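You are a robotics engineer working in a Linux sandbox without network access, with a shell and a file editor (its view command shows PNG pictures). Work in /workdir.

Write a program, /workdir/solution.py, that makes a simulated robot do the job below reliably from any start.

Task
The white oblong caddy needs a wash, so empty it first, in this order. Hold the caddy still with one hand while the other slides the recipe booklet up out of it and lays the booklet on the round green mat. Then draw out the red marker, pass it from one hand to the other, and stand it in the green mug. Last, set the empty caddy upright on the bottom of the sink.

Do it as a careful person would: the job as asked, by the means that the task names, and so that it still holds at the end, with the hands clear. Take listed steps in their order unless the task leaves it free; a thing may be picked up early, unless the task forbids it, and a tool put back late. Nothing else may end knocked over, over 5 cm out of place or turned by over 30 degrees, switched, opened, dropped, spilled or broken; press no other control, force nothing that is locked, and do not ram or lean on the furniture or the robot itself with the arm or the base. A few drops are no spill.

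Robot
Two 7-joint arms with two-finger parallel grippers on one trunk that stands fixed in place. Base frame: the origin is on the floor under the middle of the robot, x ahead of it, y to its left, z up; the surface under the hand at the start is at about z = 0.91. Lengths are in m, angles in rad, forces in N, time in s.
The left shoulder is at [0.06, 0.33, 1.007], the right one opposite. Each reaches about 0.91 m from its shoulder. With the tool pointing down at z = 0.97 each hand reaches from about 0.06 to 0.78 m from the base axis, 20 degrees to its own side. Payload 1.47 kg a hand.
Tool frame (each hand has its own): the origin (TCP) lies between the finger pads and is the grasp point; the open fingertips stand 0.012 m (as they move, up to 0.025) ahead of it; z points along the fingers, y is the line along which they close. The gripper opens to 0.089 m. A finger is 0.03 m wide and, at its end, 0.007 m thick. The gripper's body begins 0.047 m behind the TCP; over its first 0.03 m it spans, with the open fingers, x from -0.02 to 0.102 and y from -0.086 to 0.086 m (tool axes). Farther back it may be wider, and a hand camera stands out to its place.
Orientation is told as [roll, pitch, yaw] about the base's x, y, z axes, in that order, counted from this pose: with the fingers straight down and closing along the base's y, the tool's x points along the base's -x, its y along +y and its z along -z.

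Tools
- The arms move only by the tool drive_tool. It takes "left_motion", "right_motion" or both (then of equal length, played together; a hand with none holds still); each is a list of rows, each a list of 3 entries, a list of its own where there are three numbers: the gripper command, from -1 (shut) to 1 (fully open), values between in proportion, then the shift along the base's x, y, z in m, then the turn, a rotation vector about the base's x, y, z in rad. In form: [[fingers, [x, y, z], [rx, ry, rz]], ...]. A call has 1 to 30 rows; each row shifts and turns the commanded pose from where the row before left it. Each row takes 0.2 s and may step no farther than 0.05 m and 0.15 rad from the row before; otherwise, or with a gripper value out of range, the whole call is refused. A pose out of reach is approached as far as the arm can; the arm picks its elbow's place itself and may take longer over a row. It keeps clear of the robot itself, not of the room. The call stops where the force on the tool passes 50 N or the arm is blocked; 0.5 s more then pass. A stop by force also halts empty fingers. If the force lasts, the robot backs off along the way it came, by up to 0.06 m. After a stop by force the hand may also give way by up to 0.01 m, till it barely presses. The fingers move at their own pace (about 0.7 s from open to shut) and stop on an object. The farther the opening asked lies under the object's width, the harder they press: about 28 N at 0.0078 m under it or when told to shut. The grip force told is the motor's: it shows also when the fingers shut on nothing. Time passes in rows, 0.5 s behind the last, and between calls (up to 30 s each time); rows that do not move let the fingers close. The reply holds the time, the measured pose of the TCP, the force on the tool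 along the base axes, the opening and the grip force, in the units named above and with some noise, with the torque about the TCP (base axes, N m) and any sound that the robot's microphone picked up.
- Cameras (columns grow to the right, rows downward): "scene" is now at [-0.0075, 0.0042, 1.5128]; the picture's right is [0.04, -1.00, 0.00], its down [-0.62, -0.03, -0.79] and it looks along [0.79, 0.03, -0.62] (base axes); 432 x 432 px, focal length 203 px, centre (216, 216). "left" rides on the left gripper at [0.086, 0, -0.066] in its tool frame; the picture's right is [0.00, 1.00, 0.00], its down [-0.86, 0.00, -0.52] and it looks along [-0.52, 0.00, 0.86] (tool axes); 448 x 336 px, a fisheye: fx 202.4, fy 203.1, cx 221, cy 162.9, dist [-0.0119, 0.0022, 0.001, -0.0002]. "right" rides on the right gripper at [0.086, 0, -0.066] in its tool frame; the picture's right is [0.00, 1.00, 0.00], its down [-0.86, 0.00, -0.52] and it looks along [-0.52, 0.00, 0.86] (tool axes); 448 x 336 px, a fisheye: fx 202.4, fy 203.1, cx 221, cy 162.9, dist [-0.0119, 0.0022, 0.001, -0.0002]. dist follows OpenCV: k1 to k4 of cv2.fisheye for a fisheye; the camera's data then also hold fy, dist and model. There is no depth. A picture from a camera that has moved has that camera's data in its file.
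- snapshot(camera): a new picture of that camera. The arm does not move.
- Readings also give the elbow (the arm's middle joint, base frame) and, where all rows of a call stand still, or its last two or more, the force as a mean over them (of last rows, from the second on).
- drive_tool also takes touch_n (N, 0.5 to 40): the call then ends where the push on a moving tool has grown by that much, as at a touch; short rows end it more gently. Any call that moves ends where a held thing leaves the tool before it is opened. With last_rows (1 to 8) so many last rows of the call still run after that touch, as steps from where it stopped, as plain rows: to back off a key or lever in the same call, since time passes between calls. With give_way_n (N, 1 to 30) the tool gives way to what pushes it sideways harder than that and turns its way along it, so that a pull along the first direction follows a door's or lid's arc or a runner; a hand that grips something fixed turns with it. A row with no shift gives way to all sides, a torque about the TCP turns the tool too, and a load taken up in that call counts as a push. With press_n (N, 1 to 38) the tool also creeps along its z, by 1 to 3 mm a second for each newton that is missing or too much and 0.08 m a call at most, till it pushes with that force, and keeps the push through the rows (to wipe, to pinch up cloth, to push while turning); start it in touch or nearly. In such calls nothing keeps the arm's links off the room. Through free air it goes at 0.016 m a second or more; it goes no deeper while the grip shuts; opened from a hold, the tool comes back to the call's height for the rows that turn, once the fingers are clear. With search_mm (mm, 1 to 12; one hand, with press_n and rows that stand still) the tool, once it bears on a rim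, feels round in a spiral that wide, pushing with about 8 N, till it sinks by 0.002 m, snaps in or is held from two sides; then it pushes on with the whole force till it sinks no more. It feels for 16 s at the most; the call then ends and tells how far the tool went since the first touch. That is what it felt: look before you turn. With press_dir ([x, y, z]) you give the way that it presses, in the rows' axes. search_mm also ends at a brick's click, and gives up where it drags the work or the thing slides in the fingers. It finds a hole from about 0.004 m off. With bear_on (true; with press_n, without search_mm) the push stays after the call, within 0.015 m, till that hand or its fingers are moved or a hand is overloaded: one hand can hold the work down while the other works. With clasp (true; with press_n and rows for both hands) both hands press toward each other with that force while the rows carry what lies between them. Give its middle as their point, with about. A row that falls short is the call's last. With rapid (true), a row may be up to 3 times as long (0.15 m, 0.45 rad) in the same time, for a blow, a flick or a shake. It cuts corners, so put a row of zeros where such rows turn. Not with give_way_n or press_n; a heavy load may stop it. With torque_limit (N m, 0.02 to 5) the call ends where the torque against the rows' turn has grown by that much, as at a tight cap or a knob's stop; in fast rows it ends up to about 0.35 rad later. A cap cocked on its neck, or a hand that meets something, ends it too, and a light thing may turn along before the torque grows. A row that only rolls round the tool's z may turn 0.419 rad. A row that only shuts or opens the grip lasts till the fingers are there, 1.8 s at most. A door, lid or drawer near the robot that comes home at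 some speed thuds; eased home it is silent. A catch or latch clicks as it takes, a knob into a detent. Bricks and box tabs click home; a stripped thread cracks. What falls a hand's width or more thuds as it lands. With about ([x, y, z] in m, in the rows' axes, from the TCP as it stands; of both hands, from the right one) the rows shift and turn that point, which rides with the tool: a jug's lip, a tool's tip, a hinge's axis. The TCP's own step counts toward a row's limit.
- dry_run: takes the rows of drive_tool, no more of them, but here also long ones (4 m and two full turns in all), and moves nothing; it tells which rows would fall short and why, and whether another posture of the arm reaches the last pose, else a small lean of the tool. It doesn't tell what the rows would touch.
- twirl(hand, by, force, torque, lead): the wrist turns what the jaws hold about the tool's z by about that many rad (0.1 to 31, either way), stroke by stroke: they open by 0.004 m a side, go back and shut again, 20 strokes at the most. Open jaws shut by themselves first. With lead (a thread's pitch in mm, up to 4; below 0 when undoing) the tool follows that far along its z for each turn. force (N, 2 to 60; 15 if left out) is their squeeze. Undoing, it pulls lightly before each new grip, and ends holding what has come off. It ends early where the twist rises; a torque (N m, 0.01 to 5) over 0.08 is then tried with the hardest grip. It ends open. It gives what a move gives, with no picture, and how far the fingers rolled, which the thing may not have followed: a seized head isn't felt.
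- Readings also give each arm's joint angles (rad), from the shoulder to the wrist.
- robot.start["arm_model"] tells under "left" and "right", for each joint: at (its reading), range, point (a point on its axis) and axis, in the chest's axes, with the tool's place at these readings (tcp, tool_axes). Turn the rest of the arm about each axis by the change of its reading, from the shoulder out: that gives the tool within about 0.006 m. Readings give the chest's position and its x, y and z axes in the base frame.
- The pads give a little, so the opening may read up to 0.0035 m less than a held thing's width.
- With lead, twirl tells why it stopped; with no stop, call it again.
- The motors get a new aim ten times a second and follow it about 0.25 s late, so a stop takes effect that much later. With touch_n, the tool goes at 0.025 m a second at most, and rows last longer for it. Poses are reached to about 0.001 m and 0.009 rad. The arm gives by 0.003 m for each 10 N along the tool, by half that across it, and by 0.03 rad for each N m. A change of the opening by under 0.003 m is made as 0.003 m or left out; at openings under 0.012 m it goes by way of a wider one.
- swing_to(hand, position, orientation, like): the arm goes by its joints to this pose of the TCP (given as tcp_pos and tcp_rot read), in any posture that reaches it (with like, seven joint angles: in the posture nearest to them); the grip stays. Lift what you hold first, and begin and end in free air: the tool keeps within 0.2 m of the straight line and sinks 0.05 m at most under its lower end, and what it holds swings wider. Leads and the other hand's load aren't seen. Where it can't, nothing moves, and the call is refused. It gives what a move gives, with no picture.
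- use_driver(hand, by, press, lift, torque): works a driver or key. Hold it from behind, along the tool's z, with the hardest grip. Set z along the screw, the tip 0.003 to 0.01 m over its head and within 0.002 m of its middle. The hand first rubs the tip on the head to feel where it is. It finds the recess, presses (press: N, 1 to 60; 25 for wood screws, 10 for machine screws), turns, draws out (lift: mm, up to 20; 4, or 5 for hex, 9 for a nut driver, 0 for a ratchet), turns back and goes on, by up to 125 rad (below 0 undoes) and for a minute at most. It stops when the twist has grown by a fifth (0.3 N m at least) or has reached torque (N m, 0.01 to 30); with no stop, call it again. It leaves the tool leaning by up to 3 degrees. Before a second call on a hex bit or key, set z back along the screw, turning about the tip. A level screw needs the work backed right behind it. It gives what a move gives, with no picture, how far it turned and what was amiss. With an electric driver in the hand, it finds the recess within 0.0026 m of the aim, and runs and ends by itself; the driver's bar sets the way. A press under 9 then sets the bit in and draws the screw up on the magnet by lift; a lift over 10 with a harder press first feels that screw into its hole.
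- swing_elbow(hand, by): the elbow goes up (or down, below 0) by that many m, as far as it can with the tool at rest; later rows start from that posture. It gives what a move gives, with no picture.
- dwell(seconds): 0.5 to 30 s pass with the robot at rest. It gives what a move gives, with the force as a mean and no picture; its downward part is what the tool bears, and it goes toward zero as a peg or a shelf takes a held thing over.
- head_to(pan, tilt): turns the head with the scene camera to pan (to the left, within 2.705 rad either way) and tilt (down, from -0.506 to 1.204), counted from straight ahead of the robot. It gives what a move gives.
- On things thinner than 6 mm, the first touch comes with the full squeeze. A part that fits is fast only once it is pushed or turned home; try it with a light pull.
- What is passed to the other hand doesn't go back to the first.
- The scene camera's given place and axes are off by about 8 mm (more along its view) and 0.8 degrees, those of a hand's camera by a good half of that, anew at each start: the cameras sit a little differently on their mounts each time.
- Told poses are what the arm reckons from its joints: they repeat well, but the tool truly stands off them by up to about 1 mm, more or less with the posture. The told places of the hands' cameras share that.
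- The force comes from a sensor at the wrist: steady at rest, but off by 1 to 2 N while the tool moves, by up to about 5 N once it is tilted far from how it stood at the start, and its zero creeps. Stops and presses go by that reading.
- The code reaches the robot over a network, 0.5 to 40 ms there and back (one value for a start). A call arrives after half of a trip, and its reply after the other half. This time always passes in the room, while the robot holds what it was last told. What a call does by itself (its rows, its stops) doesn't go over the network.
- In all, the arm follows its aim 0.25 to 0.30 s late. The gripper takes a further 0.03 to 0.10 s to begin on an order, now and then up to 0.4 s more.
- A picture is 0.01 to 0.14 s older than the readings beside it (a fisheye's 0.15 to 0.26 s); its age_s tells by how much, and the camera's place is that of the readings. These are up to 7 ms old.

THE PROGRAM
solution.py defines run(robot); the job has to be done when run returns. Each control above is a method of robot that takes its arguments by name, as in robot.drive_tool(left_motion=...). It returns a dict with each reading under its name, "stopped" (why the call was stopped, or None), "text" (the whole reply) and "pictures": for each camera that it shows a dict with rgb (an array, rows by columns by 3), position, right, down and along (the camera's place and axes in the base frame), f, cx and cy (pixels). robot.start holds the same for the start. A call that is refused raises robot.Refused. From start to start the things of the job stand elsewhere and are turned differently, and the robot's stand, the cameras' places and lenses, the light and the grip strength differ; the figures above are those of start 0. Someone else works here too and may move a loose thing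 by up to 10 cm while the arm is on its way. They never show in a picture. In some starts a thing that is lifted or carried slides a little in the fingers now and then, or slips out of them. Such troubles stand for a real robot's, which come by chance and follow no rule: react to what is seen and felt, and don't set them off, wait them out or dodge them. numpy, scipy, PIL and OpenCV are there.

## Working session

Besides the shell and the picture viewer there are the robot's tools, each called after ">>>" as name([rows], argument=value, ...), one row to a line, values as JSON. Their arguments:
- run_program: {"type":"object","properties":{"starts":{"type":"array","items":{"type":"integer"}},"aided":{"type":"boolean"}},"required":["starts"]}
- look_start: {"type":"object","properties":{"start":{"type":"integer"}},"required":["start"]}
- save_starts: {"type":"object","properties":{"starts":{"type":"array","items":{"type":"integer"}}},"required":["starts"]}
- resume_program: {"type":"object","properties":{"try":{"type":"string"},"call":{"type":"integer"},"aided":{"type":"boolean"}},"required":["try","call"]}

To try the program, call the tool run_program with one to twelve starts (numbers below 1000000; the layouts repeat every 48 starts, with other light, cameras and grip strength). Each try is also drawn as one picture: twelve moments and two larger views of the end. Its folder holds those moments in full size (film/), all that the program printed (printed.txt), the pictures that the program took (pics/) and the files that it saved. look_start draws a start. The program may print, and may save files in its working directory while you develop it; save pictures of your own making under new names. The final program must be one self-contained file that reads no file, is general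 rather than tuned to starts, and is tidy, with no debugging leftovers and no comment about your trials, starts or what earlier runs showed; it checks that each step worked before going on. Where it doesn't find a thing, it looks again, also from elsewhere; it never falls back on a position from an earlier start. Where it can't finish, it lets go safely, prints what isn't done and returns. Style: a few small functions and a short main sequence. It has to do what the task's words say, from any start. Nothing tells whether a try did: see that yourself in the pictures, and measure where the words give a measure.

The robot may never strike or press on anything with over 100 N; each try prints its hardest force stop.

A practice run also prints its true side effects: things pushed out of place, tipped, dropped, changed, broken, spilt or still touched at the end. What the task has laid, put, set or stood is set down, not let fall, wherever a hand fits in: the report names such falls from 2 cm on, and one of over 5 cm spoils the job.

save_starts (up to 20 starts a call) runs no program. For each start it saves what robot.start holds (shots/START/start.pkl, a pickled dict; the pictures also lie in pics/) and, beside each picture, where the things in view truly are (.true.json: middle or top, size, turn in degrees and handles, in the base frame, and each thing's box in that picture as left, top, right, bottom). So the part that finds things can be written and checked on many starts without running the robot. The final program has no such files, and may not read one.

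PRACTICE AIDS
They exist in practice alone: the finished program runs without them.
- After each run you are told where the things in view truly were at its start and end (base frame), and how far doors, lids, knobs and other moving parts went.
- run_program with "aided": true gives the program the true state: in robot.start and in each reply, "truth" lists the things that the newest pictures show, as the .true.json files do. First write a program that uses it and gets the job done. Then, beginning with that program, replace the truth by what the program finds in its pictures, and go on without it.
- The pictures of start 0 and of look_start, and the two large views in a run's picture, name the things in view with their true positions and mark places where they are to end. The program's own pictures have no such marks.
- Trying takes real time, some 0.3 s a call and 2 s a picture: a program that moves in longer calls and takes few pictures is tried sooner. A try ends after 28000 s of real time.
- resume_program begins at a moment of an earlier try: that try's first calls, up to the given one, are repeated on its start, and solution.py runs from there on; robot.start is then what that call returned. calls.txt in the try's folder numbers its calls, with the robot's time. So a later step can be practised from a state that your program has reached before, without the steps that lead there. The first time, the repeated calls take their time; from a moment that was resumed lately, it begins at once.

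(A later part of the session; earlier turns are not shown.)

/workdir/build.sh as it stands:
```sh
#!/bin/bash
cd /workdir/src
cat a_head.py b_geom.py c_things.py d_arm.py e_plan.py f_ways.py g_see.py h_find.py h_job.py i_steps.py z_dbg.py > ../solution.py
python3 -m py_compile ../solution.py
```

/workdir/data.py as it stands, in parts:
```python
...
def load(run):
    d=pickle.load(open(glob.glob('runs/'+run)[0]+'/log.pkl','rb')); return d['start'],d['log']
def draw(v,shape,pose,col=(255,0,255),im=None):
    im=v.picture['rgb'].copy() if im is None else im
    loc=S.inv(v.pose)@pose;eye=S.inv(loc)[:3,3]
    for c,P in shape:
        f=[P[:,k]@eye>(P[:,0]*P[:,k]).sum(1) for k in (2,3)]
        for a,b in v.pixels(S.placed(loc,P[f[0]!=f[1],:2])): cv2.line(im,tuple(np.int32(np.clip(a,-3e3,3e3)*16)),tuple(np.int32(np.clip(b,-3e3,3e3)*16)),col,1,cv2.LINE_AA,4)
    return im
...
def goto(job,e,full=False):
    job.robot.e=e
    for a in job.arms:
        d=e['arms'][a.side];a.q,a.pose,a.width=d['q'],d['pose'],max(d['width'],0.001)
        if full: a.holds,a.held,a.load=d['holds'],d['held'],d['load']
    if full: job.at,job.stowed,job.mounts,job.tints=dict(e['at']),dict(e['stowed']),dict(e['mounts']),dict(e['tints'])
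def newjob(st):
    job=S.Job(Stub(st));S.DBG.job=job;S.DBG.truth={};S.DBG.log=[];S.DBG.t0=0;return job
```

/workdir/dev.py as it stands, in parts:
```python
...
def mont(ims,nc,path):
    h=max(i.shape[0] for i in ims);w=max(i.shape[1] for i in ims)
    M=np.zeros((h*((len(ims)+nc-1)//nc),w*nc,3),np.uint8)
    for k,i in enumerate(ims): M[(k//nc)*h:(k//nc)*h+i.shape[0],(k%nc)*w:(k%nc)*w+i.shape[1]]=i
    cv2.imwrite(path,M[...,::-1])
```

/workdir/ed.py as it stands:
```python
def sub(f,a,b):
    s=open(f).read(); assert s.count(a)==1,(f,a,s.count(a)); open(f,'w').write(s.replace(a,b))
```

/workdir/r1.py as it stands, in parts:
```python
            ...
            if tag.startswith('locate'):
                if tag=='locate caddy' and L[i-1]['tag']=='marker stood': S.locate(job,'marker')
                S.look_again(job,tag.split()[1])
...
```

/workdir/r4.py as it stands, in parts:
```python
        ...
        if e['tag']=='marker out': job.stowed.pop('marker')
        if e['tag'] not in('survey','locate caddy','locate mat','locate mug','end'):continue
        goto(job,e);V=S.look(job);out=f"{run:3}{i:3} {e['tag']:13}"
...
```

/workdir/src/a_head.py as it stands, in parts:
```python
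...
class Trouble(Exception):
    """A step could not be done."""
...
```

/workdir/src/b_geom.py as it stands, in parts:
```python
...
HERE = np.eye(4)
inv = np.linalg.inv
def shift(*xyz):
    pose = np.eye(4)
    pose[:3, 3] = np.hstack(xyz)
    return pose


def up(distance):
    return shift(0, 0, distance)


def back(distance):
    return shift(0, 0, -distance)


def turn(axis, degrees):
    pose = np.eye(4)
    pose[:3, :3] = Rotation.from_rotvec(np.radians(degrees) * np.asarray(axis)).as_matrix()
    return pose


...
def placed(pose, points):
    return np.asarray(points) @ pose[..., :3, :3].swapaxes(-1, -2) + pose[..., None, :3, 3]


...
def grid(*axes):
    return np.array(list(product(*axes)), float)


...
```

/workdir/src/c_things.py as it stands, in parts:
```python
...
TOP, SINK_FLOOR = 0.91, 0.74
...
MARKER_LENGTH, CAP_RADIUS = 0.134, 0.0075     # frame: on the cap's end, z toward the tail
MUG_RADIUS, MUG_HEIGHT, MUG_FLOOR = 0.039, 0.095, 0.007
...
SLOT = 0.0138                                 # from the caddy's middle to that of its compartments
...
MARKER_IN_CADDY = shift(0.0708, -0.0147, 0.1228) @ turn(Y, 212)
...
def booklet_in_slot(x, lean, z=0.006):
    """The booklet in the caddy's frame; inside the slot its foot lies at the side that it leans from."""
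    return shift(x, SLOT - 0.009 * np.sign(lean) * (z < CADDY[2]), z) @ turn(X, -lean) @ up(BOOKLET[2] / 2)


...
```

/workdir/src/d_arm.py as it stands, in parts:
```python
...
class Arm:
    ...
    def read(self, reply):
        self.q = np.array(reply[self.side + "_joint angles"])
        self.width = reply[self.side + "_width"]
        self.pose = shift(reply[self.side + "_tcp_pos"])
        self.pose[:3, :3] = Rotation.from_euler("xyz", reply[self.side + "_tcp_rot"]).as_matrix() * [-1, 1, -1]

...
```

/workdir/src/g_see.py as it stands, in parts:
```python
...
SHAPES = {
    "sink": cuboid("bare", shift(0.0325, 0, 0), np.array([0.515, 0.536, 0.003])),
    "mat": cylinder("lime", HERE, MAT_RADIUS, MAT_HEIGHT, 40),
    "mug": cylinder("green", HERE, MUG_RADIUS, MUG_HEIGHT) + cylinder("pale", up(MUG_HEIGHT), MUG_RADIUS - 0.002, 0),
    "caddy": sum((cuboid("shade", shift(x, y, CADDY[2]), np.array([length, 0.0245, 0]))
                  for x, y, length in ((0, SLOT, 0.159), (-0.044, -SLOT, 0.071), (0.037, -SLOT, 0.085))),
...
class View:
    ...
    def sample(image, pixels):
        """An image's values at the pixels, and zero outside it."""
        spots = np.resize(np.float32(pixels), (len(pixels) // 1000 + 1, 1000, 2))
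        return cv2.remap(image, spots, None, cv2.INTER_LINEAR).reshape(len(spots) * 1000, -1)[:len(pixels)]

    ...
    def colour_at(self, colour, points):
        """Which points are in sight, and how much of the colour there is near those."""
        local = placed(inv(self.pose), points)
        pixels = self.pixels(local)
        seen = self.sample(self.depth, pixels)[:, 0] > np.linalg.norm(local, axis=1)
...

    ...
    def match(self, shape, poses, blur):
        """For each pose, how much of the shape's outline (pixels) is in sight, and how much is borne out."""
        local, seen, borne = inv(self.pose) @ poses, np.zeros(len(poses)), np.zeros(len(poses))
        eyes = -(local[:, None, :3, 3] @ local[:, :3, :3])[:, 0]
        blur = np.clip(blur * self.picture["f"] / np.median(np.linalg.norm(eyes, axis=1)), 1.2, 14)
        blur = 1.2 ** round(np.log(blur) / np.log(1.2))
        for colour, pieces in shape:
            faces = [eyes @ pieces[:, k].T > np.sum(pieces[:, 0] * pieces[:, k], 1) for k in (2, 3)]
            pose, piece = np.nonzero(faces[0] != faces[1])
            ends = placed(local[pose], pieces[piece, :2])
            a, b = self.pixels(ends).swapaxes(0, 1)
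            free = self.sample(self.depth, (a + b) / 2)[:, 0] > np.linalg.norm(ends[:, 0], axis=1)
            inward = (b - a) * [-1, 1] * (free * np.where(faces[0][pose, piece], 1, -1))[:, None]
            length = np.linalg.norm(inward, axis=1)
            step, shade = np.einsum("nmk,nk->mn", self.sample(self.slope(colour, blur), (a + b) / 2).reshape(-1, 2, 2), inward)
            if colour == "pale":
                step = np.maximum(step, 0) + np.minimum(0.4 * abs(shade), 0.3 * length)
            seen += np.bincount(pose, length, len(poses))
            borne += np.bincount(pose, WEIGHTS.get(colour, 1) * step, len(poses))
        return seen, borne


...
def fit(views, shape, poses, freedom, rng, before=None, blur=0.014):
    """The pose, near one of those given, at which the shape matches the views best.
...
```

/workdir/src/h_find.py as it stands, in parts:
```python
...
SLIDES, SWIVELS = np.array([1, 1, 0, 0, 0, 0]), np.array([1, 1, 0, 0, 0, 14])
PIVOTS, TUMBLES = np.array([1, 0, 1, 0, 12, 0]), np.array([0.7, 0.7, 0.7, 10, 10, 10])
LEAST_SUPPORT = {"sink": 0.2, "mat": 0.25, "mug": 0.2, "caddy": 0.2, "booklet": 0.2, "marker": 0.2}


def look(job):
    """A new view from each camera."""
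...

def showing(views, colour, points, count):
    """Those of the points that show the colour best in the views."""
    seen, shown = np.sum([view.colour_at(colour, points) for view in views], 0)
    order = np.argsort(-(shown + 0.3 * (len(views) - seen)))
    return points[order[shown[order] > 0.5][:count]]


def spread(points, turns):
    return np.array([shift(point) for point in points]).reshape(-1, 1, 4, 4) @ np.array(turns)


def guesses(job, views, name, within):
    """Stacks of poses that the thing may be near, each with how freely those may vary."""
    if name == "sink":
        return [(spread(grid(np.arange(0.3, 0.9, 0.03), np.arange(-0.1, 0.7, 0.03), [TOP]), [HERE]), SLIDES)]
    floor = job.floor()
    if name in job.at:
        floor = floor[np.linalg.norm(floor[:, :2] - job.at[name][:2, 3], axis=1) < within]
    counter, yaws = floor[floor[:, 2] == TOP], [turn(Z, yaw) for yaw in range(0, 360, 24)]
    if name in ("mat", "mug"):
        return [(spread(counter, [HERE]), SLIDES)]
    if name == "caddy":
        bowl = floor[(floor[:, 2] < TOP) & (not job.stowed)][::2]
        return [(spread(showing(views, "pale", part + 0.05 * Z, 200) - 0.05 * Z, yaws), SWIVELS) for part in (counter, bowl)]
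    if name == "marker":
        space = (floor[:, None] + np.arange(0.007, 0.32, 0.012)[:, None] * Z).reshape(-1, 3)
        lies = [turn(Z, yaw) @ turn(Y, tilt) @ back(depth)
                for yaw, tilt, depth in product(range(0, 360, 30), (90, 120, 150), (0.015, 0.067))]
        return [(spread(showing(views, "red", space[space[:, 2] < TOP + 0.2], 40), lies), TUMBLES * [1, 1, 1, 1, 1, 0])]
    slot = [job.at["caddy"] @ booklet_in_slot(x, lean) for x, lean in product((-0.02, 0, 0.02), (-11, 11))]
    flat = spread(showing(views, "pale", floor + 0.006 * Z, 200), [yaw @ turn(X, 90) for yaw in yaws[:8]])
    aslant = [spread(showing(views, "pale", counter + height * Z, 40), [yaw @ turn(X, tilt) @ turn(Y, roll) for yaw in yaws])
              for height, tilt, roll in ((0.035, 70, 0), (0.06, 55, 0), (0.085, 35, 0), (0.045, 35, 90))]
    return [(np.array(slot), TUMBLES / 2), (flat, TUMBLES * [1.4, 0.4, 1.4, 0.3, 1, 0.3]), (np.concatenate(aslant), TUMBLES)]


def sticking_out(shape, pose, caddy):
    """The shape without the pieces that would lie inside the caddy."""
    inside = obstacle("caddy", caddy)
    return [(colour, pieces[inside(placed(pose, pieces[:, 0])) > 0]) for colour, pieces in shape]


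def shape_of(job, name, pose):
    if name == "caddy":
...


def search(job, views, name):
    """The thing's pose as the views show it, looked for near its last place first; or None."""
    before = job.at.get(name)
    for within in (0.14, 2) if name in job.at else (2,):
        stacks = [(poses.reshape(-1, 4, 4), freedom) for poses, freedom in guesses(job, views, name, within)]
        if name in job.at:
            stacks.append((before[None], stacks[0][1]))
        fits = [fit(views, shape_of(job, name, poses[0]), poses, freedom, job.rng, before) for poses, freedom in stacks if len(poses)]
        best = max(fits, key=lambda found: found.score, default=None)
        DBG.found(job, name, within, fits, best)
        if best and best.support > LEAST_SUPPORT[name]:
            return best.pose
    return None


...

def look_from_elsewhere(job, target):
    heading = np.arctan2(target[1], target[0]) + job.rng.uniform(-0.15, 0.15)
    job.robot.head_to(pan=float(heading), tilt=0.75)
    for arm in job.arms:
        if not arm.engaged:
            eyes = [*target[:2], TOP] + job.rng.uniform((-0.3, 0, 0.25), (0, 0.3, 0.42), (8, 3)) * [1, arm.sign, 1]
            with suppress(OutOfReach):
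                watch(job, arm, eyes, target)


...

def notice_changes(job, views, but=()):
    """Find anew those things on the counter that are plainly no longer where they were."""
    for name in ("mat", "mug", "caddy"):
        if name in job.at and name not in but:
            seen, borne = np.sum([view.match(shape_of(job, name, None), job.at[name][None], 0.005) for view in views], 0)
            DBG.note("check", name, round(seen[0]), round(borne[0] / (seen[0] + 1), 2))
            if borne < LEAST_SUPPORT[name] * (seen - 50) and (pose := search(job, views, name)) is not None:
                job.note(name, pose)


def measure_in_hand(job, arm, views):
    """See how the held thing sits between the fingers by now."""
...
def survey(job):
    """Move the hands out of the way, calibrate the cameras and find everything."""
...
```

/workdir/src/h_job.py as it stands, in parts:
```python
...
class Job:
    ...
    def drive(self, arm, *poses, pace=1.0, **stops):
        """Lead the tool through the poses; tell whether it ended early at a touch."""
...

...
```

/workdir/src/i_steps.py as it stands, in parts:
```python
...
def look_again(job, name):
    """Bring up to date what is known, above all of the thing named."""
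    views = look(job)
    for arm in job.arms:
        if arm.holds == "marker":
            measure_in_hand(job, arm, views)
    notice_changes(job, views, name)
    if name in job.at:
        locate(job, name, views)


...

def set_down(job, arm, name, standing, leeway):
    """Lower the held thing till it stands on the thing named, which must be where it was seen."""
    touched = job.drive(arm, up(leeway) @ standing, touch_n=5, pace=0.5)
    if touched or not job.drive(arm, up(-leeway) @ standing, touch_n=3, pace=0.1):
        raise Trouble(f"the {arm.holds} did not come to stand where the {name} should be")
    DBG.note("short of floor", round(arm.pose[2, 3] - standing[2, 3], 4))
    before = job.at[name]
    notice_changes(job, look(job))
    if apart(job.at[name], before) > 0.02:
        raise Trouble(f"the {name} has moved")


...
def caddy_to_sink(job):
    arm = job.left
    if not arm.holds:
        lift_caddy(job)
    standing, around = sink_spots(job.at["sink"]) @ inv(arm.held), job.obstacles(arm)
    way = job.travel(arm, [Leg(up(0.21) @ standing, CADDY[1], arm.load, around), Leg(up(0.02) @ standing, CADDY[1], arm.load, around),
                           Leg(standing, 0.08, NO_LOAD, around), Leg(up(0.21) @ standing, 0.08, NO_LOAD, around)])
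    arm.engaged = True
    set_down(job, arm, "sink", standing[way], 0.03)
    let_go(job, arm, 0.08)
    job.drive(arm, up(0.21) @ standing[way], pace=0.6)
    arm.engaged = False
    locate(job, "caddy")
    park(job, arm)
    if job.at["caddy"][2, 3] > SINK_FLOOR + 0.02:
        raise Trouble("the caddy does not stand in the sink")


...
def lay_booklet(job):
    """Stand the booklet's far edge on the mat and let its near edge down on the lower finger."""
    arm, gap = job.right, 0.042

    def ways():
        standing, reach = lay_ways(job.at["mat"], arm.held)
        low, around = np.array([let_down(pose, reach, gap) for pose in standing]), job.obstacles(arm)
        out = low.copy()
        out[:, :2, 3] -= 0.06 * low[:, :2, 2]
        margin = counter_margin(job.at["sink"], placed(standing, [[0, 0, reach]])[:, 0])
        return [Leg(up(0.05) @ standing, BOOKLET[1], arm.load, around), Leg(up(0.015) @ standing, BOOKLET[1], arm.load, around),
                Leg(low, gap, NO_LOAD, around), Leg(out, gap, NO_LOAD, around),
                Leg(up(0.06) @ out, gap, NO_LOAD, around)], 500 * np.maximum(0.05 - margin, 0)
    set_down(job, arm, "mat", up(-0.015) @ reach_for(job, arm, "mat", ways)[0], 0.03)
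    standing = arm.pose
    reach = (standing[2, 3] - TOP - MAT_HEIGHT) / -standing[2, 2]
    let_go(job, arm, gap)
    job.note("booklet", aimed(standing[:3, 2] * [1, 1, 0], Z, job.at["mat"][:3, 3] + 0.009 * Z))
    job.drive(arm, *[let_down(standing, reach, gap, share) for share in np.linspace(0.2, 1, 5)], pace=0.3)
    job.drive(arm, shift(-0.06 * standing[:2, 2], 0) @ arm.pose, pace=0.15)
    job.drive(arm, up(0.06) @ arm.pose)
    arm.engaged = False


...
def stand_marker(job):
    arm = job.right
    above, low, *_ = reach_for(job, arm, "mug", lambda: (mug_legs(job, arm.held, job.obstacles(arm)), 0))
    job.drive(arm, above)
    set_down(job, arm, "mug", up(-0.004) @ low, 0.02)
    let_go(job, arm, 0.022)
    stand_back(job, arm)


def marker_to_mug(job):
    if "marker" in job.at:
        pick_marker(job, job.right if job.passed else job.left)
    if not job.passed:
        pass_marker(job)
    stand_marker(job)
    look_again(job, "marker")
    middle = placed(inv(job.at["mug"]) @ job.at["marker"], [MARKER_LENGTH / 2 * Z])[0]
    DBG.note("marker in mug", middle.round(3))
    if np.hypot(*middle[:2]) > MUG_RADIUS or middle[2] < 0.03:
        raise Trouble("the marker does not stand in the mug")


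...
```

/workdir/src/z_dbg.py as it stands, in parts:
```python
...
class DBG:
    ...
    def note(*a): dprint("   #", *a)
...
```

View /workdir/v/a.png

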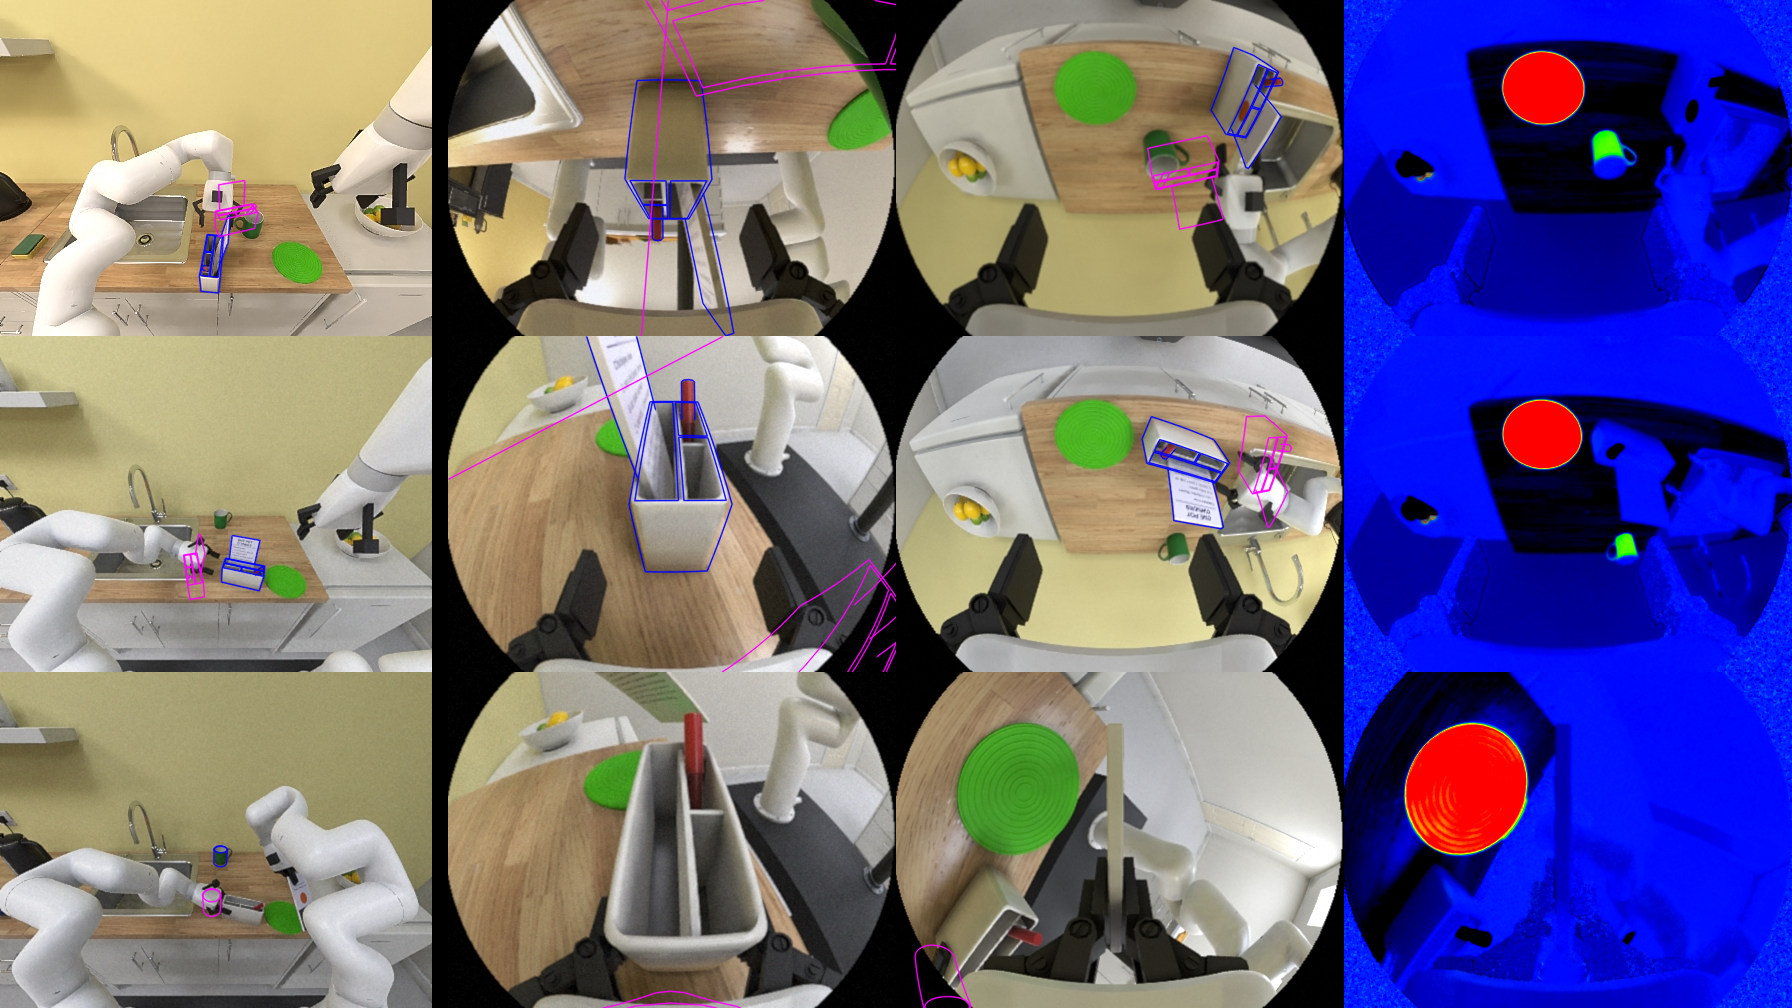

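```bash
cd /workdir && python3 - <<'E'
from ed import sub
sub('src/g_see.py','''            free = self.sample(self.depth, (a + b) / 2)[:, 0] > np.linalg.norm(ends[:, 0], axis=1)
''','''            free = self.sample(self.depth, (a + b) / 2)[:, 0] > np.linalg.norm(ends[:, 0], axis=1)
            free &= ends[..., 2].min(1) > 0.035
''')
E
./build.sh; sed -i "s/'locate mat','locate mug','end'/'locate mug','caddy set'/" r4.py
(python3 r4.py 2 3 4 5 6 7 > f0.txt 2>&1 &  python3 r4.py 9 12 17 21 26 30 > f1.txt 2>&1; wait); cat f0.txt f1.txt | grep -v survey | sort -k3,4 -s | cut -c1-130
```

```text
2   18 caddy set     | caddy    12:0.13 false   37:0.18  -34:0.05 | mat   137:0.53 false  -29:0.12 | mug   149:0.56 false   -9:0.1
3   18 caddy set     | caddy    95:0.19 false  -42:0.11  -25:0.08 | mat   120:0.44 false  -24:0.13 | mug    67:0.34 false    2:0.1
4   18 caddy set     | caddy    85:0.18 false   93:0.25  -26:0.07 | mat   104:0.50 false  -22:0.13 | mug   118:0.45 false   -9:0.1
5   18 caddy set     | caddy    49:0.16 false   76:0.22  -35:0.06 | mat   120:0.46 false  -23:0.13 | mug   115:0.53 false  -10:0.1
6   18 caddy set     | caddy    89:0.19 false   86:0.24  -13:0.10 | mat   101:0.50 false  -18:0.15 | mug    72:0.44 false    8:0.2
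7   20 caddy set     | caddy    96:0.19 false   69:0.26  -55:0.07 | mat    78:0.47 false  -18:0.16 | mug    80:0.49 false  -22:0.1
9   20 caddy set     | caddy   161:0.28 false   83:0.21  -31:0.07 | mat   121:0.43 false  -20:0.14 | mug    69:0.47 false  -13:0.1
12  20 caddy set     | caddy    73:0.17 false  146:0.29  -37:0.06 | mat   126:0.51 false  -20:0.14 | mug    64:0.40 false    4:0.1
17  20 caddy set     | caddy    94:0.21 false   65:0.24  -14:0.03 | mat    71:0.47 false  -18:0.15 | mug    75:0.49 false   29:0.3
21  18 caddy set     | caddy    89:0.19 false   -4:0.15   -6:0.12 | mat   240:0.72 false  -16:0.15 | mug   100:0.47 false   -5:0.1
26  18 caddy set     | caddy    59:0.16 false   -8:0.14  -39:0.06 | mat   127:0.44 false  -30:0.11 | mug   108:0.39 false  -13:0.1
30  18 caddy set     | caddy    63:0.17 false   85:0.25  -27:0.07 | mat   145:0.65 false  -16:0.16 | mug    71:0.45 false    8:0.2
2    1 locate caddy  | caddy   820:0.45 false   55:0.19   17:0.21 | mat   361:0.76 false  -32:0.09 | mug    73:0.53 false   56:0.3
2   16 locate caddy  | caddy   499:0.35 false    5:0.19   17:0.20 | mat   165:0.42 false  -25:0.13 | mug    34:0.43 false   64:0.2
3    1 locate caddy  | caddy   494:0.36 false   14:0.15   -3:0.12 | mat   454:1.01 false  -38:0.00 | mug   177:0.55 false   27:0.2
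3   16 locate caddy  | caddy   440:0.33 false   58:0.19    8:0.14 | mat   176:0.47 false  -31:0.11 | mug    85:0.38 false   -1:0.1
4    1 locate caddy  | caddy   664:0.44 false  -34:0.11   13:0.20 | mat   225:0.68 false  -57:0.00 | mug   208:0.54 false   -1:0.1
4   16 locate caddy  | caddy   398:0.32 false  106:0.26   49:0.25 | mat   104:0.50 false  -23:0.13 | mug   116:0.40 false   -9:0.1
5    1 locate caddy  | caddy  1004:0.47 false  -47:0.11   31:0.36 | mat   537:0.97 false  -48:0.00 | mug    48:0.23 false    6:0.1
5   16 locate caddy  | caddy   385:0.32 false   36:0.16   -1:0.12 | mat   116:0.37 false  -26:0.12 | mug   135:0.59 false  -18:0.1
6    1 locate caddy  | caddy   650:0.41 false  -62:0.10   42:0.34 | mat   336:0.80 false  -63:0.03 | mug   167:0.48 false  -17:0.1
6   16 locate caddy  | caddy   520:0.36 false  187:0.30   14:0.16 | mat   167:0.48 false  -18:0.15 | mug   123:0.51 false   21:0.1
7    1 locate caddy  | caddy   619:0.44 false   28:0.15    7:0.15 | mat   262:0.75 false  -17:0.14 | mug   205:0.69 false   -8:0.1
7    2 locate caddy  | caddy   347:0.45 false    5:0.29   -5:0.12 | mat   200:0.98 false  -28:0.12 | mug    78:0.53 false    0:0.2
7    3 locate caddy  | caddy   692:0.41 false   36:0.35   48:0.25 | mat   349:0.97 false  -18:0.14 | mug   177:0.61 false   28:0.2
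7   18 locate caddy  | caddy   569:0.38 false   71:0.27    7:0.13 | mat    78:0.47 false  -18:0.16 | mug    69:0.47 false   29:0.1
9    1 locate caddy  | caddy   728:0.42 false   -6:0.14    7:0.16 | mat   436:0.87 false  -48:0.00 | mug    10:0.21 false  -18:0.1
9    2 locate caddy  | caddy   366:0.40 false   10:0.18  -20:0.09 | mat   354:1.03 false  -43:0.04 | mug    71:0.65 false  -26:0.1
9    3 locate caddy  | caddy   786:0.43 false  -26:0.12   16:0.25 | mat   481:0.89 false  -52:0.05 | mug   174:0.56 false  -15:0.1
9   18 locate caddy  | caddy   447:0.33 false  -45:0.11    3:0.13 | mat   187:0.47 false  -18:0.14 | mug    39:0.50 false   17:0.1
12   1 locate caddy  | caddy   590:0.47 false   83:0.21   28:0.25 | mat   227:0.94 false  -34:0.00 | mug   254:0.58 false  -17:0.1
12   8 locate caddy  | caddy   576:0.57 false   27:0.21   31:0.19 | mat    97:0.43 false  -39:0.09 | mug   173:0.49 false   42:0.2
12   9 locate caddy  | caddy   453:0.47 false   10:0.15  -11:0.11 | mat   159:0.48 false  -14:0.15 | mug   136:0.52 false    9:0.1
12  18 locate caddy  | caddy   477:0.34 false  130:0.23    5:0.13 | mat   204:0.51 false  -25:0.13 | mug    64:0.40 false   22:0.1
17   1 locate caddy  | caddy   635:0.43 false   54:0.29    5:0.13 | mat   263:0.74 false  -38:0.09 | mug   197:0.67 false   -2:0.2
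17   2 locate caddy  | caddy   387:0.36 false  -13:0.17  -10:0.11 | mat   252:0.99 false  -23:0.14 | mug   137:0.60 false   22:0.2
17   3 locate caddy  | caddy   537:0.36 false  -10:0.13   26:0.40 | mat   357:1.07 false  -21:0.14 | mug   182:0.63 false   13:0.2
17  18 locate caddy  | caddy   463:0.40 false   90:0.24   13:0.18 | mat   108:0.47 false  -18:0.14 | mug   152:0.56 false   34:0.1
21   1 locate caddy  | caddy   621:0.47 false  -19:0.13   -2:0.12 | mat   551:0.95 false  -46:0.00 | mug   117:0.37 false  -42:0.0
21  16 locate caddy  | caddy   675:0.44 false   48:0.16    7:0.14 | mat   445:0.71 false   -5:0.16 | mug   138:0.58 false   41:0.1
26   1 locate caddy  | caddy   312:0.34 false   54:0.18    3:0.13 | mat   357:1.05 false  -54:-0.00 | mug   315:0.60 false   63:0.
26  16 locate caddy  | caddy   424:0.33 false    2:0.14  -48:0.08 | mat   124:0.36 false  -40:0.10 | mug   150:0.34 false   -5:0.1
30   1 locate caddy  | caddy   440:0.41 false   82:0.22    3:0.13 | mat   399:1.01 false  -10:0.16 | mug   171:0.51 false    9:0.1
30  16 locate caddy  | caddy   520:0.38 false  161:0.31  -15:0.09 | mat   188:0.57 false  -16:0.16 | mug    49:0.41 false   -5:0.1
2   13 locate mug    | caddy   102:0.30 false  -33:0.11  -15:0.09 | mat    -0:0.27 false  -30:0.00 | mug   213:0.46 false  -23:0.1
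3   13 locate mug    | caddy   194:0.27 false    2:0.15  -21:0.10 | mat    73:0.47 false  -30:0.00 | mug   256:0.49 false    4:0.1
4   13 locate mug    | caddy   141:0.29 false   21:0.27   -2:0.12 | mat    10:0.41 false  -20:0.17 | mug   159:0.42 false   -4:0.1
5   13 locate mug    | caddy   123:0.23 false  -54:0.09  -34:0.08 | mat    32:0.41 false  -20:0.18 | mug   175:0.46 false   -7:0.2
6   13 locate mug    | caddy   117:0.33 false   25:0.25    4:0.14 | mat    22:0.36 false  -19:0.19 | mug   241:0.49 false    5:0.2
7   15 locate mug    | caddy   104:0.30 false    3:0.18  -14:0.09 | mat    21:0.33 false  -31:0.10 | mug   195:0.44 false  -18:0.1
9   15 locate mug    | caddy   121:0.31 false   39:0.40  -30:0.08 | mat    23:0.44 false  -18:0.16 | mug   215:0.42 false  -15:0.1
12  15 locate mug    | caddy   103:0.47 false   12:0.23  -22:0.10 | mat    25:0.46 false  -27:0.12 | mug   117:0.35 false    0:0.2
17  15 locate mug    | caddy   167:0.38 false   28:0.21  -16:0.05 | mat    35:0.40 false  -11:0.19 | mug   228:0.49 false   -2:0.2
21  13 locate mug    | caddy   156:0.31 false  -23:0.12  -25:0.09 | mat   101:0.78 false  -16:0.24 | mug   271:0.48 false    3:0.2
26  13 locate mug    | caddy    84:0.20 false   29:0.20   -4:0.12 | mat    52:0.39 false  -30:0.00 | mug   244:0.47 false  -13:0.1
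30  13 locate mug    | caddy   136:0.29 false   15:0.16  -23:0.10 | mat    27:0.55 false  -21:0.18 | mug   204:0.46 false   -4:0.2
```

```bash
cd /workdir && python3 - <<'E'
from ed import sub
s=open('src/h_find.py').read()
a=s.index('def search(');b=s.index('def look_from_elsewhere')
s=s[:a]+'''def search(job, views, name, within):
    """The thing's pose as the views show it, within a distance of its last place; or None."""
    before = job.at.get(name)
    stacks = [(poses.reshape(-1, 4, 4), freedom) for poses, freedom in guesses(job, views, name, within)]
    if name in job.at:
        stacks.append((before[None], stacks[0][1]))
    fits = [fit(views, shape_of(job, name, poses[0]), poses, freedom, job.rng, before) for poses, freedom in stacks if len(poses)]
    DBG.found(job, name, within, fits, max(fits, key=lambda found: found.score, default=None))
    for found in sorted(fits, key=lambda found: -found.score):
        if found.support > LEAST_SUPPORT[name] * (0.5 if found.pose[2, 3] < TOP - 0.1 else 1):
            return found.pose
    return None


def locate(job, name, views=None):
    """Find the thing anew, looking again from elsewhere where need be."""
    places = [job.at[name][:3, 3] if name in job.at else (0.6, 0, TOP), (0.6, -0.25, TOP), (0.6, 0.2, TOP)]
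    for place, within in zip([None, *places], (NEAR, 2 * NEAR, np.inf, np.inf)):
        if place is not None:
            look_from_elsewhere(job, place)
        pose = search(job, views if views and place is None else look(job), name, within)
        if pose is not None:
            return job.note(name, pose)
    raise Trouble(f"the {name} is not to be seen")


'''+s[b:]
open('src/h_find.py','w').write(s)
sub('src/h_find.py','''LEAST_SUPPORT = {"sink": 0.2, "mat": 0.25, "mug": 0.2, "caddy": 0.2, "booklet": 0.2, "marker": 0.2}
''','''LEAST_SUPPORT = {"sink": 0.2, "mat": 0.28, "mug": 0.28, "caddy": 0.22, "booklet": 0.42, "marker": 0.45}
NEAR = 0.14
''')
sub('src/h_find.py','''            if borne < LEAST_SUPPORT[name] * (seen - 50) and (pose := search(job, views, name)) is not None:
''','''            if borne < LEAST_SUPPORT[name] * (seen - 50) and (pose := search(job, views, name, NEAR)) is not None:
''')
sub('src/h_find.py','''def showing(views, colour, points, count):
    """Those of the points that show the colour best in the views."""
    seen, shown = np.sum([view.colour_at(colour, points) for view in views], 0)
    order = np.argsort(-(shown + 0.3 * (len(views) - seen)))
    return points[order[shown[order] > 0.5][:count]]
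''','''def showing(views, colour, points, count, least=0.5):
    """Those of the points that show the colour best, in the least number of views or more."""
    seen, shown = np.sum([view.colour_at(colour, points) for view in views], 0)
    order = np.argsort(-(shown + 0.3 * (len(views) - seen)))
    return points[order[shown[order] > least][:count]]
''')
sub('src/i_steps.py','''    views = look(job)
    for arm in job.arms:
        if arm.holds == "marker":
            measure_in_hand(job, arm, views)
    notice_changes(job, views, name)
''','''    views = look(job)
    notice_changes(job, views, name)
''')
sub('src/h_find.py','def notice_changes(job, views, but=()):','def notice_changes(job, views, but=None):')
sub('src/h_find.py','if name in job.at and name not in but:','if name in job.at and name != but:')
sub('src/i_steps.py','''def set_down(job, arm, name, standing, leeway):
    """Lower the held thing till it stands on the thing named, which must be where it was seen."""
    touched = job.drive(arm, up(leeway) @ standing, touch_n=5, pace=0.5)
    if touched or not job.drive(arm, up(-leeway) @ standing, touch_n=3, pace=0.1):
''','''def set_down(job, arm, name, standing):
    """Lower the held thing till it stands on the thing named, which must be where it was seen."""
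    touched = (job.drive(arm, up(0.02) @ standing, touch_n=5, pace=0.5)
               or job.drive(arm, up(-0.025) @ standing, touch_n=3, pace=0.1))
    if not touched or arm.pose[2, 3] > standing[2, 3] + 0.04:
''')
sub('src/i_steps.py','standing[way], 0.03)','standing[way])')
sub('src/i_steps.py','"mat", ways)[0], 0.03)','"mat", ways)[0])')
sub('src/i_steps.py','up(-0.004) @ low, 0.02)','up(-0.004) @ low)')
sub('src/i_steps.py','''    look_again(job, "marker")
    middle = placed(inv(job.at["mug"]) @ job.at["marker"], [MARKER_LENGTH / 2 * Z])[0]
    DBG.note("marker in mug", middle.round(3))
    if np.hypot(*middle[:2]) > MUG_RADIUS or middle[2] < 0.03:
''','''    over_mug = placed(job.at["mug"], grid(*[np.linspace(-0.045, 0.045, 10)] * 2, [MUG_HEIGHT + 0.015]))
    views = look(job)
    DBG.note("red over mug", np.sum([view.colour_at("red", over_mug) for view in views], 0)[1].max())
    if not len(showing(views, "red", over_mug, 1, 1.2)):
''')
sub('src/i_steps.py','''    views = look(job)
    for name in ("caddy", "mat", "mug", "booklet", "marker"):
''','''    views = look(job)
    for arm in job.arms:
        if arm.holds == "marker":
            measure_in_hand(job, arm, views)
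    for name in ("caddy", "mat", "mug", "booklet", "marker"):
''')
E
./build.sh; sed -i "s/if tag=='locate caddy' and L\[i-1\]\['tag'\]=='marker stood': S.locate(job,'marker')/if tag=='locate caddy' and L[i-1]['tag']=='marker stood': print('found red',np.sum([v.colour_at('red',S.placed(job.at['mug'],S.grid(*[np.linspace(-.045,.045,10)]*2,[0.11]))) for v in S.look(job)],0)[1].max())/" r1.py
(python3 r1.py 3 4 6 7 21 > f0.txt 2>&1 &  python3 r1.py 9 12 17 26 30 > f1.txt 2>&1; wait); cat f0.txt f1.txt | grep -E 'found|===|TROU|ELSE|Error' | grep -vE 'found (mat|mug|sink|caddy).*err \[ ?-?[0-3]\. +-?[0-3]\.' | cut -c1-130
```

```text
===== 3
   found caddy 0.14 522:0.36 520:0.36 [0.347 0.013 0.91 ] err [-4.  2.  0.  0.]
   found booklet 0.14 89:0.42 41:0.20 182:0.40 106:0.49 [0.327 0.013 0.961] err [-33.  27. -56.  66.]
   found booklet 0.14 96:0.39 495:0.98 415:0.84 468:0.94 [ 0.377 -0.283  0.92 ] err [-2. -2.  1. -1.]
   found marker 0.14 306:1.37 331:1.31 [0.28  0.031 1.031] err [-2.  0. -0.  2.]
found red 1.9827547
===== 4
   found booklet 0.14 228:0.75 89:0.28 122:0.33 227:0.75 [ 0.38  -0.042  1.017] err [-1.  1. -0.  0.]
   found mat 0.14 428:0.77 429:0.77 [ 0.603 -0.298  0.91 ] err [4. 2.]
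   found booklet 0.14 27:0.32 607:1.12 539:1.02 608:1.12 [ 0.609 -0.292  0.919] err [ 4. -1.  0. -0.]
   found marker 0.14 239:1.15 246:1.06 [ 0.419 -0.128  1.034] err [ 2. -1.  3.  1.]
found red 1.9866326
===== 6
   found sink 0.14 437:0.48 [0.652 0.371 0.91 ] err [-0. -4.]
   found caddy 0.14 406:0.41 [ 0.581 -0.092  0.91 ] err [ 1. -6.  0. -0.]
   found mat 0.14 339:0.97 [ 0.605 -0.306  0.91 ] err [-1. -6.]
   found mug 0.14 47:0.36 [ 0.801 -0.017  0.91 ] err [10. -9.]
   found booklet 0.14 240:0.58 136:0.37 249:0.49 242:0.59 [ 0.591 -0.103  0.965] err [ 23.   7. -52.  79.]
   found booklet 0.14 104:0.41 432:0.90 340:0.78 391:0.85 [ 0.607 -0.285  0.921] err [-2. -3.  2. -0.]
   found marker 0.14 239:1.28 278:1.19 [ 0.553 -0.021  1.034] err [ 2. -1.  2.  2.]
found red 1.9034289
   found caddy 0.14 97:0.19 67:0.16 [0.61  0.298 0.74 ] err [ 4.  4.  0. -0.]
===== 7
   found sink 0.14 354:0.43 [0.697 0.331 0.91 ] err [-5.  6.]
   found caddy 0.14 180:0.30 [ 0.721 -0.055  0.91 ] err [2. 4. 0. 0.]
   found caddy 0.14 -8:0.14 -77:0.02 [ 0.596 -0.13   0.91 ] err [ 77. -30.   0.  65.]
   ELSEWHERE
   found booklet 0.14 315:0.80 188:0.45 269:0.53 314:0.80 [ 0.507 -0.123  1.017] err [ 0.  2. -0.  1.]
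   found booklet 0.14 99:0.48 272:1.02 265:1.02 274:1.03 [ 0.739 -0.35   0.921] err [-2.  5.  2. -0.]
   found marker 0.14 244:1.04 275:0.96 [ 0.491 -0.035  1.033] err [-0. -1.  1.  1.]
   found mug 0.14 215:0.44 216:0.44 [ 0.909 -0.274  0.91 ] err [-1. -4.]
found red 1.6581118
===== 21
   found mat 0.14 270:0.69 [ 0.353 -0.303  0.91 ] err [-4. -3.]
   found mug 0.14 184:0.53 [ 0.64  -0.154  0.91 ] err [-5.  0.]
   found mug 0.14 10:0.16 10:0.15 [ 0.64  -0.155  0.91 ] err [-5. -1.]
   found booklet 0.14 116:0.53 18:0.19 143:0.32 123:0.53 [ 0.385 -0.101  0.962] err [ -8.  -8. -55.  76.]
   found mug 0.14 32:0.21 32:0.21 [ 0.641 -0.154  0.91 ] err [-4.  0.]
   found mug 0.14 34:0.22 34:0.21 [ 0.64  -0.154  0.91 ] err [-5.  0.]
   found booklet 0.14 65:0.35 462:0.88 431:0.82 283:0.56 [ 0.291 -0.29   0.918] err [ 0. -4. -1. -0.]
   found marker 0.14 480:1.21 492:1.18 [ 0.472 -0.143  1.03 ] err [ 3. -0. -2.  2.]
   found mug 0.14 281:0.48 280:0.48 [ 0.646 -0.158  0.91 ] err [ 1. -4.]
found red 1.0
===== 9
   found sink 0.14 389:0.45 [0.644 0.377 0.91 ] err [-8.  2.]
   found mug 0.14 55:0.37 [0.764 0.039 0.91 ] err [-4.  4.]
   found mug 0.14 38:0.21 38:0.21 [0.764 0.039 0.91 ] err [-4.  4.]
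   found booklet 0.14 239:0.68 129:0.32 253:0.46 241:0.68 [ 0.487 -0.067  0.967] err [  2. -42. -50.  70.]
   found booklet 0.14 45:0.34 791:1.13 792:1.13 384:0.63 [ 0.406 -0.296  0.917] err [ 1. -4. -2. -1.]
   found marker 0.14 222:1.02 250:1.01 [ 0.522 -0.112  1.03 ] err [ 2. -2. -2.  1.]
   found mug 0.14 223:0.42 223:0.42 [0.772 0.038 0.91 ] err [4. 3.]
found red 0.99972194
   found caddy 0.14 -72:0.06 -114:0.02 [0.497 0.152 0.74 ] err [  18.  202. -170.   86.]
   ELSEWHERE
   found caddy 0.28 -8:0.16 -31:0.07 -115:0.02 [0.784 0.081 0.91 ] err [305. 131.   0. -65.]
   ELSEWHERE
===== 12
   found mug 0.14 103:0.44 [ 0.833 -0.283  0.91 ] err [-1.  5.]
   found booklet 0.14 283:0.70 191:0.41 248:0.48 285:0.71 [ 0.719 -0.124  1.018] err [ 0. -0.  1.  1.]
   found caddy 0.14 -37:0.11 -67:0.03 [ 0.77  -0.194  0.91 ] err [ 329. -144.    0.  -68.]
   ELSEWHERE
   found booklet 0.14 -2:0.26 652:1.03 567:0.93 210:0.44 [ 0.546 -0.291  0.919] err [ 1.  0. -0. -1.]
   found marker 0.14 142:1.08 -59:-0.00 [ 0.52  -0.057  1.098] err [ 7.  0. 66. 15.]
   found mug 0.14 136:0.34 135:0.34 [ 0.832 -0.283  0.91 ] err [-2.  5.]
found red 1.7578695
===== 17
   found sink 0.14 382:0.48 [0.696 0.375 0.91 ] err [-6.  0.]
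   found caddy 0.14 147:0.22 -120:0.03 [ 0.49  -0.051  0.91 ] err [ 9. -1.  0. 13.]
   found booklet 0.14 166:0.46 112:0.32 223:0.45 166:0.46 [ 0.474 -0.119  0.966] err [ 17. -58. -51.  75.]
   found booklet 0.14 177:0.53 219:1.12 197:1.05 211:1.07 [ 0.748 -0.286  0.924] err [-7.  3.  5. -1.]
   found marker 0.14 321:1.24 342:1.13 [0.496 0.021 1.03 ] err [-1.  0. -0.  0.]
found red 2.511864
===== 26
   found sink 0.14 336:0.39 [0.647 0.325 0.91 ] err [-5. -0.]
   found caddy 0.14 204:0.30 [0.587 0.022 0.91 ] err [-3. -4. -2.  0.]
   found mat 0.14 362:0.84 [ 0.411 -0.35   0.91 ] err [-4. -0.]
   found mug 0.14 206:0.51 [ 0.506 -0.164  0.91 ] err [-5.  2.]
   found caddy 0.14 334:0.35 338:0.35 [0.589 0.02  0.91 ] err [-1. -6. -2.  0.]
   found booklet 0.14 204:0.68 103:0.29 141:0.33 197:0.65 [ 0.604 -0.002  1.018] err [ 1. -4.  0. -3.]
   found caddy 0.14 214:0.40 214:0.40 [0.599 0.026 0.91 ] err [ 9. -2. -2. -1.]
   found booklet 0.14 26:0.27 452:0.81 443:0.79 156:0.39 [ 0.413 -0.342  0.922] err [-1.  4.  3. -2.]
   found marker 0.14 324:1.23 339:1.33 [0.523 0.036 1.036] err [ 3. -1.  2.  5.]
found red 2.9921627
===== 30
   found mug 0.14 39:0.31 [ 0.791 -0.023  0.91 ] err [1. 5.]
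   found booklet 0.14 170:0.61 109:0.30 149:0.31 163:0.59 [0.568 0.075 1.018] err [-0.  0.  1.  1.]
   found booklet 0.14 28:0.36 534:1.07 310:0.70 153:0.43 [ 0.654 -0.224  0.92 ] err [ 1. -2.  1. -1.]
   found marker 0.14 199:1.03 238:0.98 [0.65  0.032 1.033] err [1. 0. 2. 0.]
found red 1.5324452
```

```bash
cd /workdir && cat > r6.py <<'E'
from data import *
st,L=load('009_start12');job=newjob(st);goto(job,L[0]);S.DBG.console=False;S.survey(job);S.DBG.console=True
i=[k for k,e in enumerate(L) if e['tag']=='locate marker'][0];e=L[i];goto(job,e);V=S.look(job)
job.stowed.pop('booklet');job.note('caddy',e['at']['caddy'])
for k in range(3):
    p=S.search(job,V,'marker',0.14)
ims=[np.ascontiguousarray(draw(v,S.SHAPES['marker'],p,(0,255,255))[:336]) for v in V]
mont(ims,3,'v/a.png')
E
python3 r6.py
```

```text
   MOVED white recipe caddy [0.734, -0.147, 0.957] 8.0 -> [0.441, -0.05, 0.957] 8.0
   look 2 
   found marker 0.14 142:1.05 195:0.88 [ 0.515 -0.057  1.032] err [1. 0. 0. 1.]
   found marker 0.14 140:1.09 193:0.87 [ 0.515 -0.057  1.031] err [ 1.  0. -0.  2.]
   found marker 0.14 144:1.08 194:0.85 [ 0.515 -0.057  1.032] err [2. 0. 1. 1.]
```

View /workdir/v/a.png

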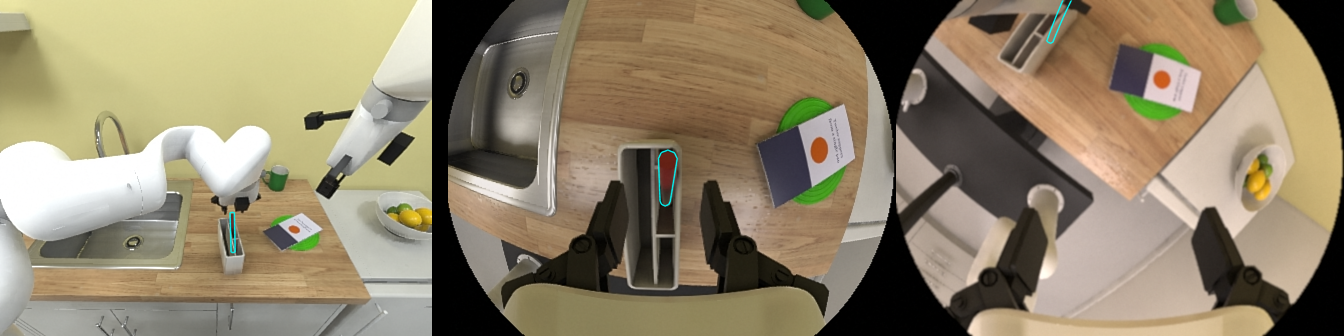

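```bash
cd /workdir && python3 - <<'E'
from ed import sub
s=open('src/h_find.py').read()
a=s.index('def spread(');b=s.index('def sticking_out')
s=s[:a]+'''def spread(points, turns):
    return (np.array([shift(point) for point in points]).reshape(-1, 1, 4, 4) @ np.array(turns)).reshape(-1, 4, 4)


def guesses(job, views, name, near):
    """Stacks of poses that the thing may be close to, each with how freely those may vary."""
    if name == "sink":
        return [(spread(grid(np.arange(0.3, 0.9, 0.03), np.arange(-0.1, 0.7, 0.03), [TOP]), [HERE]), SLIDES)]
    floor = job.floor()[near(job.floor())]
    counter, yaws = floor[floor[:, 2] == TOP], [turn(Z, yaw) for yaw in range(0, 360, 24)]
    if name in ("mat", "mug"):
        return [(spread(counter, [HERE]), SLIDES)]
    if name == "caddy":
        bowl = floor[(floor[:, 2] < TOP) & (not job.stowed)][::2]
        return [(spread(showing(views, "pale", part + 0.05 * Z, 200) - 0.05 * Z, yaws), SWIVELS) for part in (counter, bowl)]
    if name == "marker":
        pocket = [shift(0.037, -SLOT, 0) @ turn(Z, yaw) @ shift(-0.037, SLOT, 0) @ MARKER_IN_CADDY @ back(out)
                  for yaw, out in product((0, 180), (0, 0.04, 0.08))]
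        space = (floor[:, None] + np.arange(0.007, 0.15, 0.012)[:, None] * Z).reshape(-1, 3)
        lies = [yaw @ turn(Y, tilt) @ back(depth) for yaw, tilt, depth in product(yaws, (90, 120, 150), (0.015, 0.067))]
        return [(job.at["caddy"] @ pocket, ROLLS), (spread(showing(views, "red", space, 40), lies), ROLLS)]
    slot = [booklet_in_slot(x, lean) for x, lean in product((-0.02, 0, 0.02), (-11, 11))]
    flat = spread(showing(views, "pale", floor + 0.006 * Z, 200), [yaw @ turn(X, 90) for yaw in yaws[:8]])
    return [(job.at["caddy"] @ slot, LEANS), (flat, LIES)]


'''+s[b:]
open('src/h_find.py','w').write(s)
sub('src/h_find.py','''PIVOTS, TUMBLES = np.array([1, 0, 1, 0, 12, 0]), np.array([0.7, 0.7, 0.7, 10, 10, 10])
''','''PIVOTS, ROLLS = np.array([1, 0, 1, 0, 12, 0]), np.array([0.7, 0.7, 0.7, 10, 10, 0])
LEANS, LIES = np.array([0.35, 0.35, 0.35, 5, 5, 2]), np.array([1, 0.3, 1, 3, 10, 3])
''')
sub('src/h_find.py','''    before = job.at.get(name)
    stacks = [(poses.reshape(-1, 4, 4), freedom) for poses, freedom in guesses(job, views, name, within)]
    if name in job.at:
        stacks.append((before[None], stacks[0][1]))
''','''    def near(points):
        return np.linalg.norm(points[:, :2] - job.at.get(name, HERE)[:2, 3], axis=1) < (within if name in job.at else np.inf)
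    before = job.at.get(name)
    stacks = [(poses[near(poses[:, :3, 3])], freedom) for poses, freedom in guesses(job, views, name, near)]
    if name in job.at:
        stacks.append((before[None], stacks[0][1]))
''')
sub('src/i_steps.py','over_mug, 1, 1.2)','over_mug, 1, 0.7)')
E
./build.sh; python3 r6.py; python3 r1.py 3 | grep -E 'found (book|mark)|TROU|ELSE|Error'
```

```text
   MOVED white recipe caddy [0.734, -0.147, 0.957] 8.0 -> [0.441, -0.05, 0.957] 8.0
   look 2 
   found marker 0.14 194:0.87 137:0.93 194:0.88 [ 0.515 -0.057  1.032] err [1. 0. 0. 1.]
   found marker 0.14 194:0.88 155:1.06 194:0.88 [ 0.515 -0.057  1.031] err [ 1.  0. -0.  1.]
   found marker 0.14 195:0.88 141:1.00 195:0.87 [ 0.515 -0.057  1.032] err [2. 0. 1. 1.]
   found booklet 0.14 112:0.46 42:0.20 107:0.49 [ 0.322 -0.02   1.02 ] err [-38.  -6.   3.  -4.]
   found booklet 0.14 496:0.98 412:0.85 [ 0.377 -0.283  0.919] err [-2. -2.  0. -1.]
   found marker 0.14 332:1.28 209:0.99 332:1.30 [0.279 0.031 1.031] err [-2.  0. -1.  1.]
```

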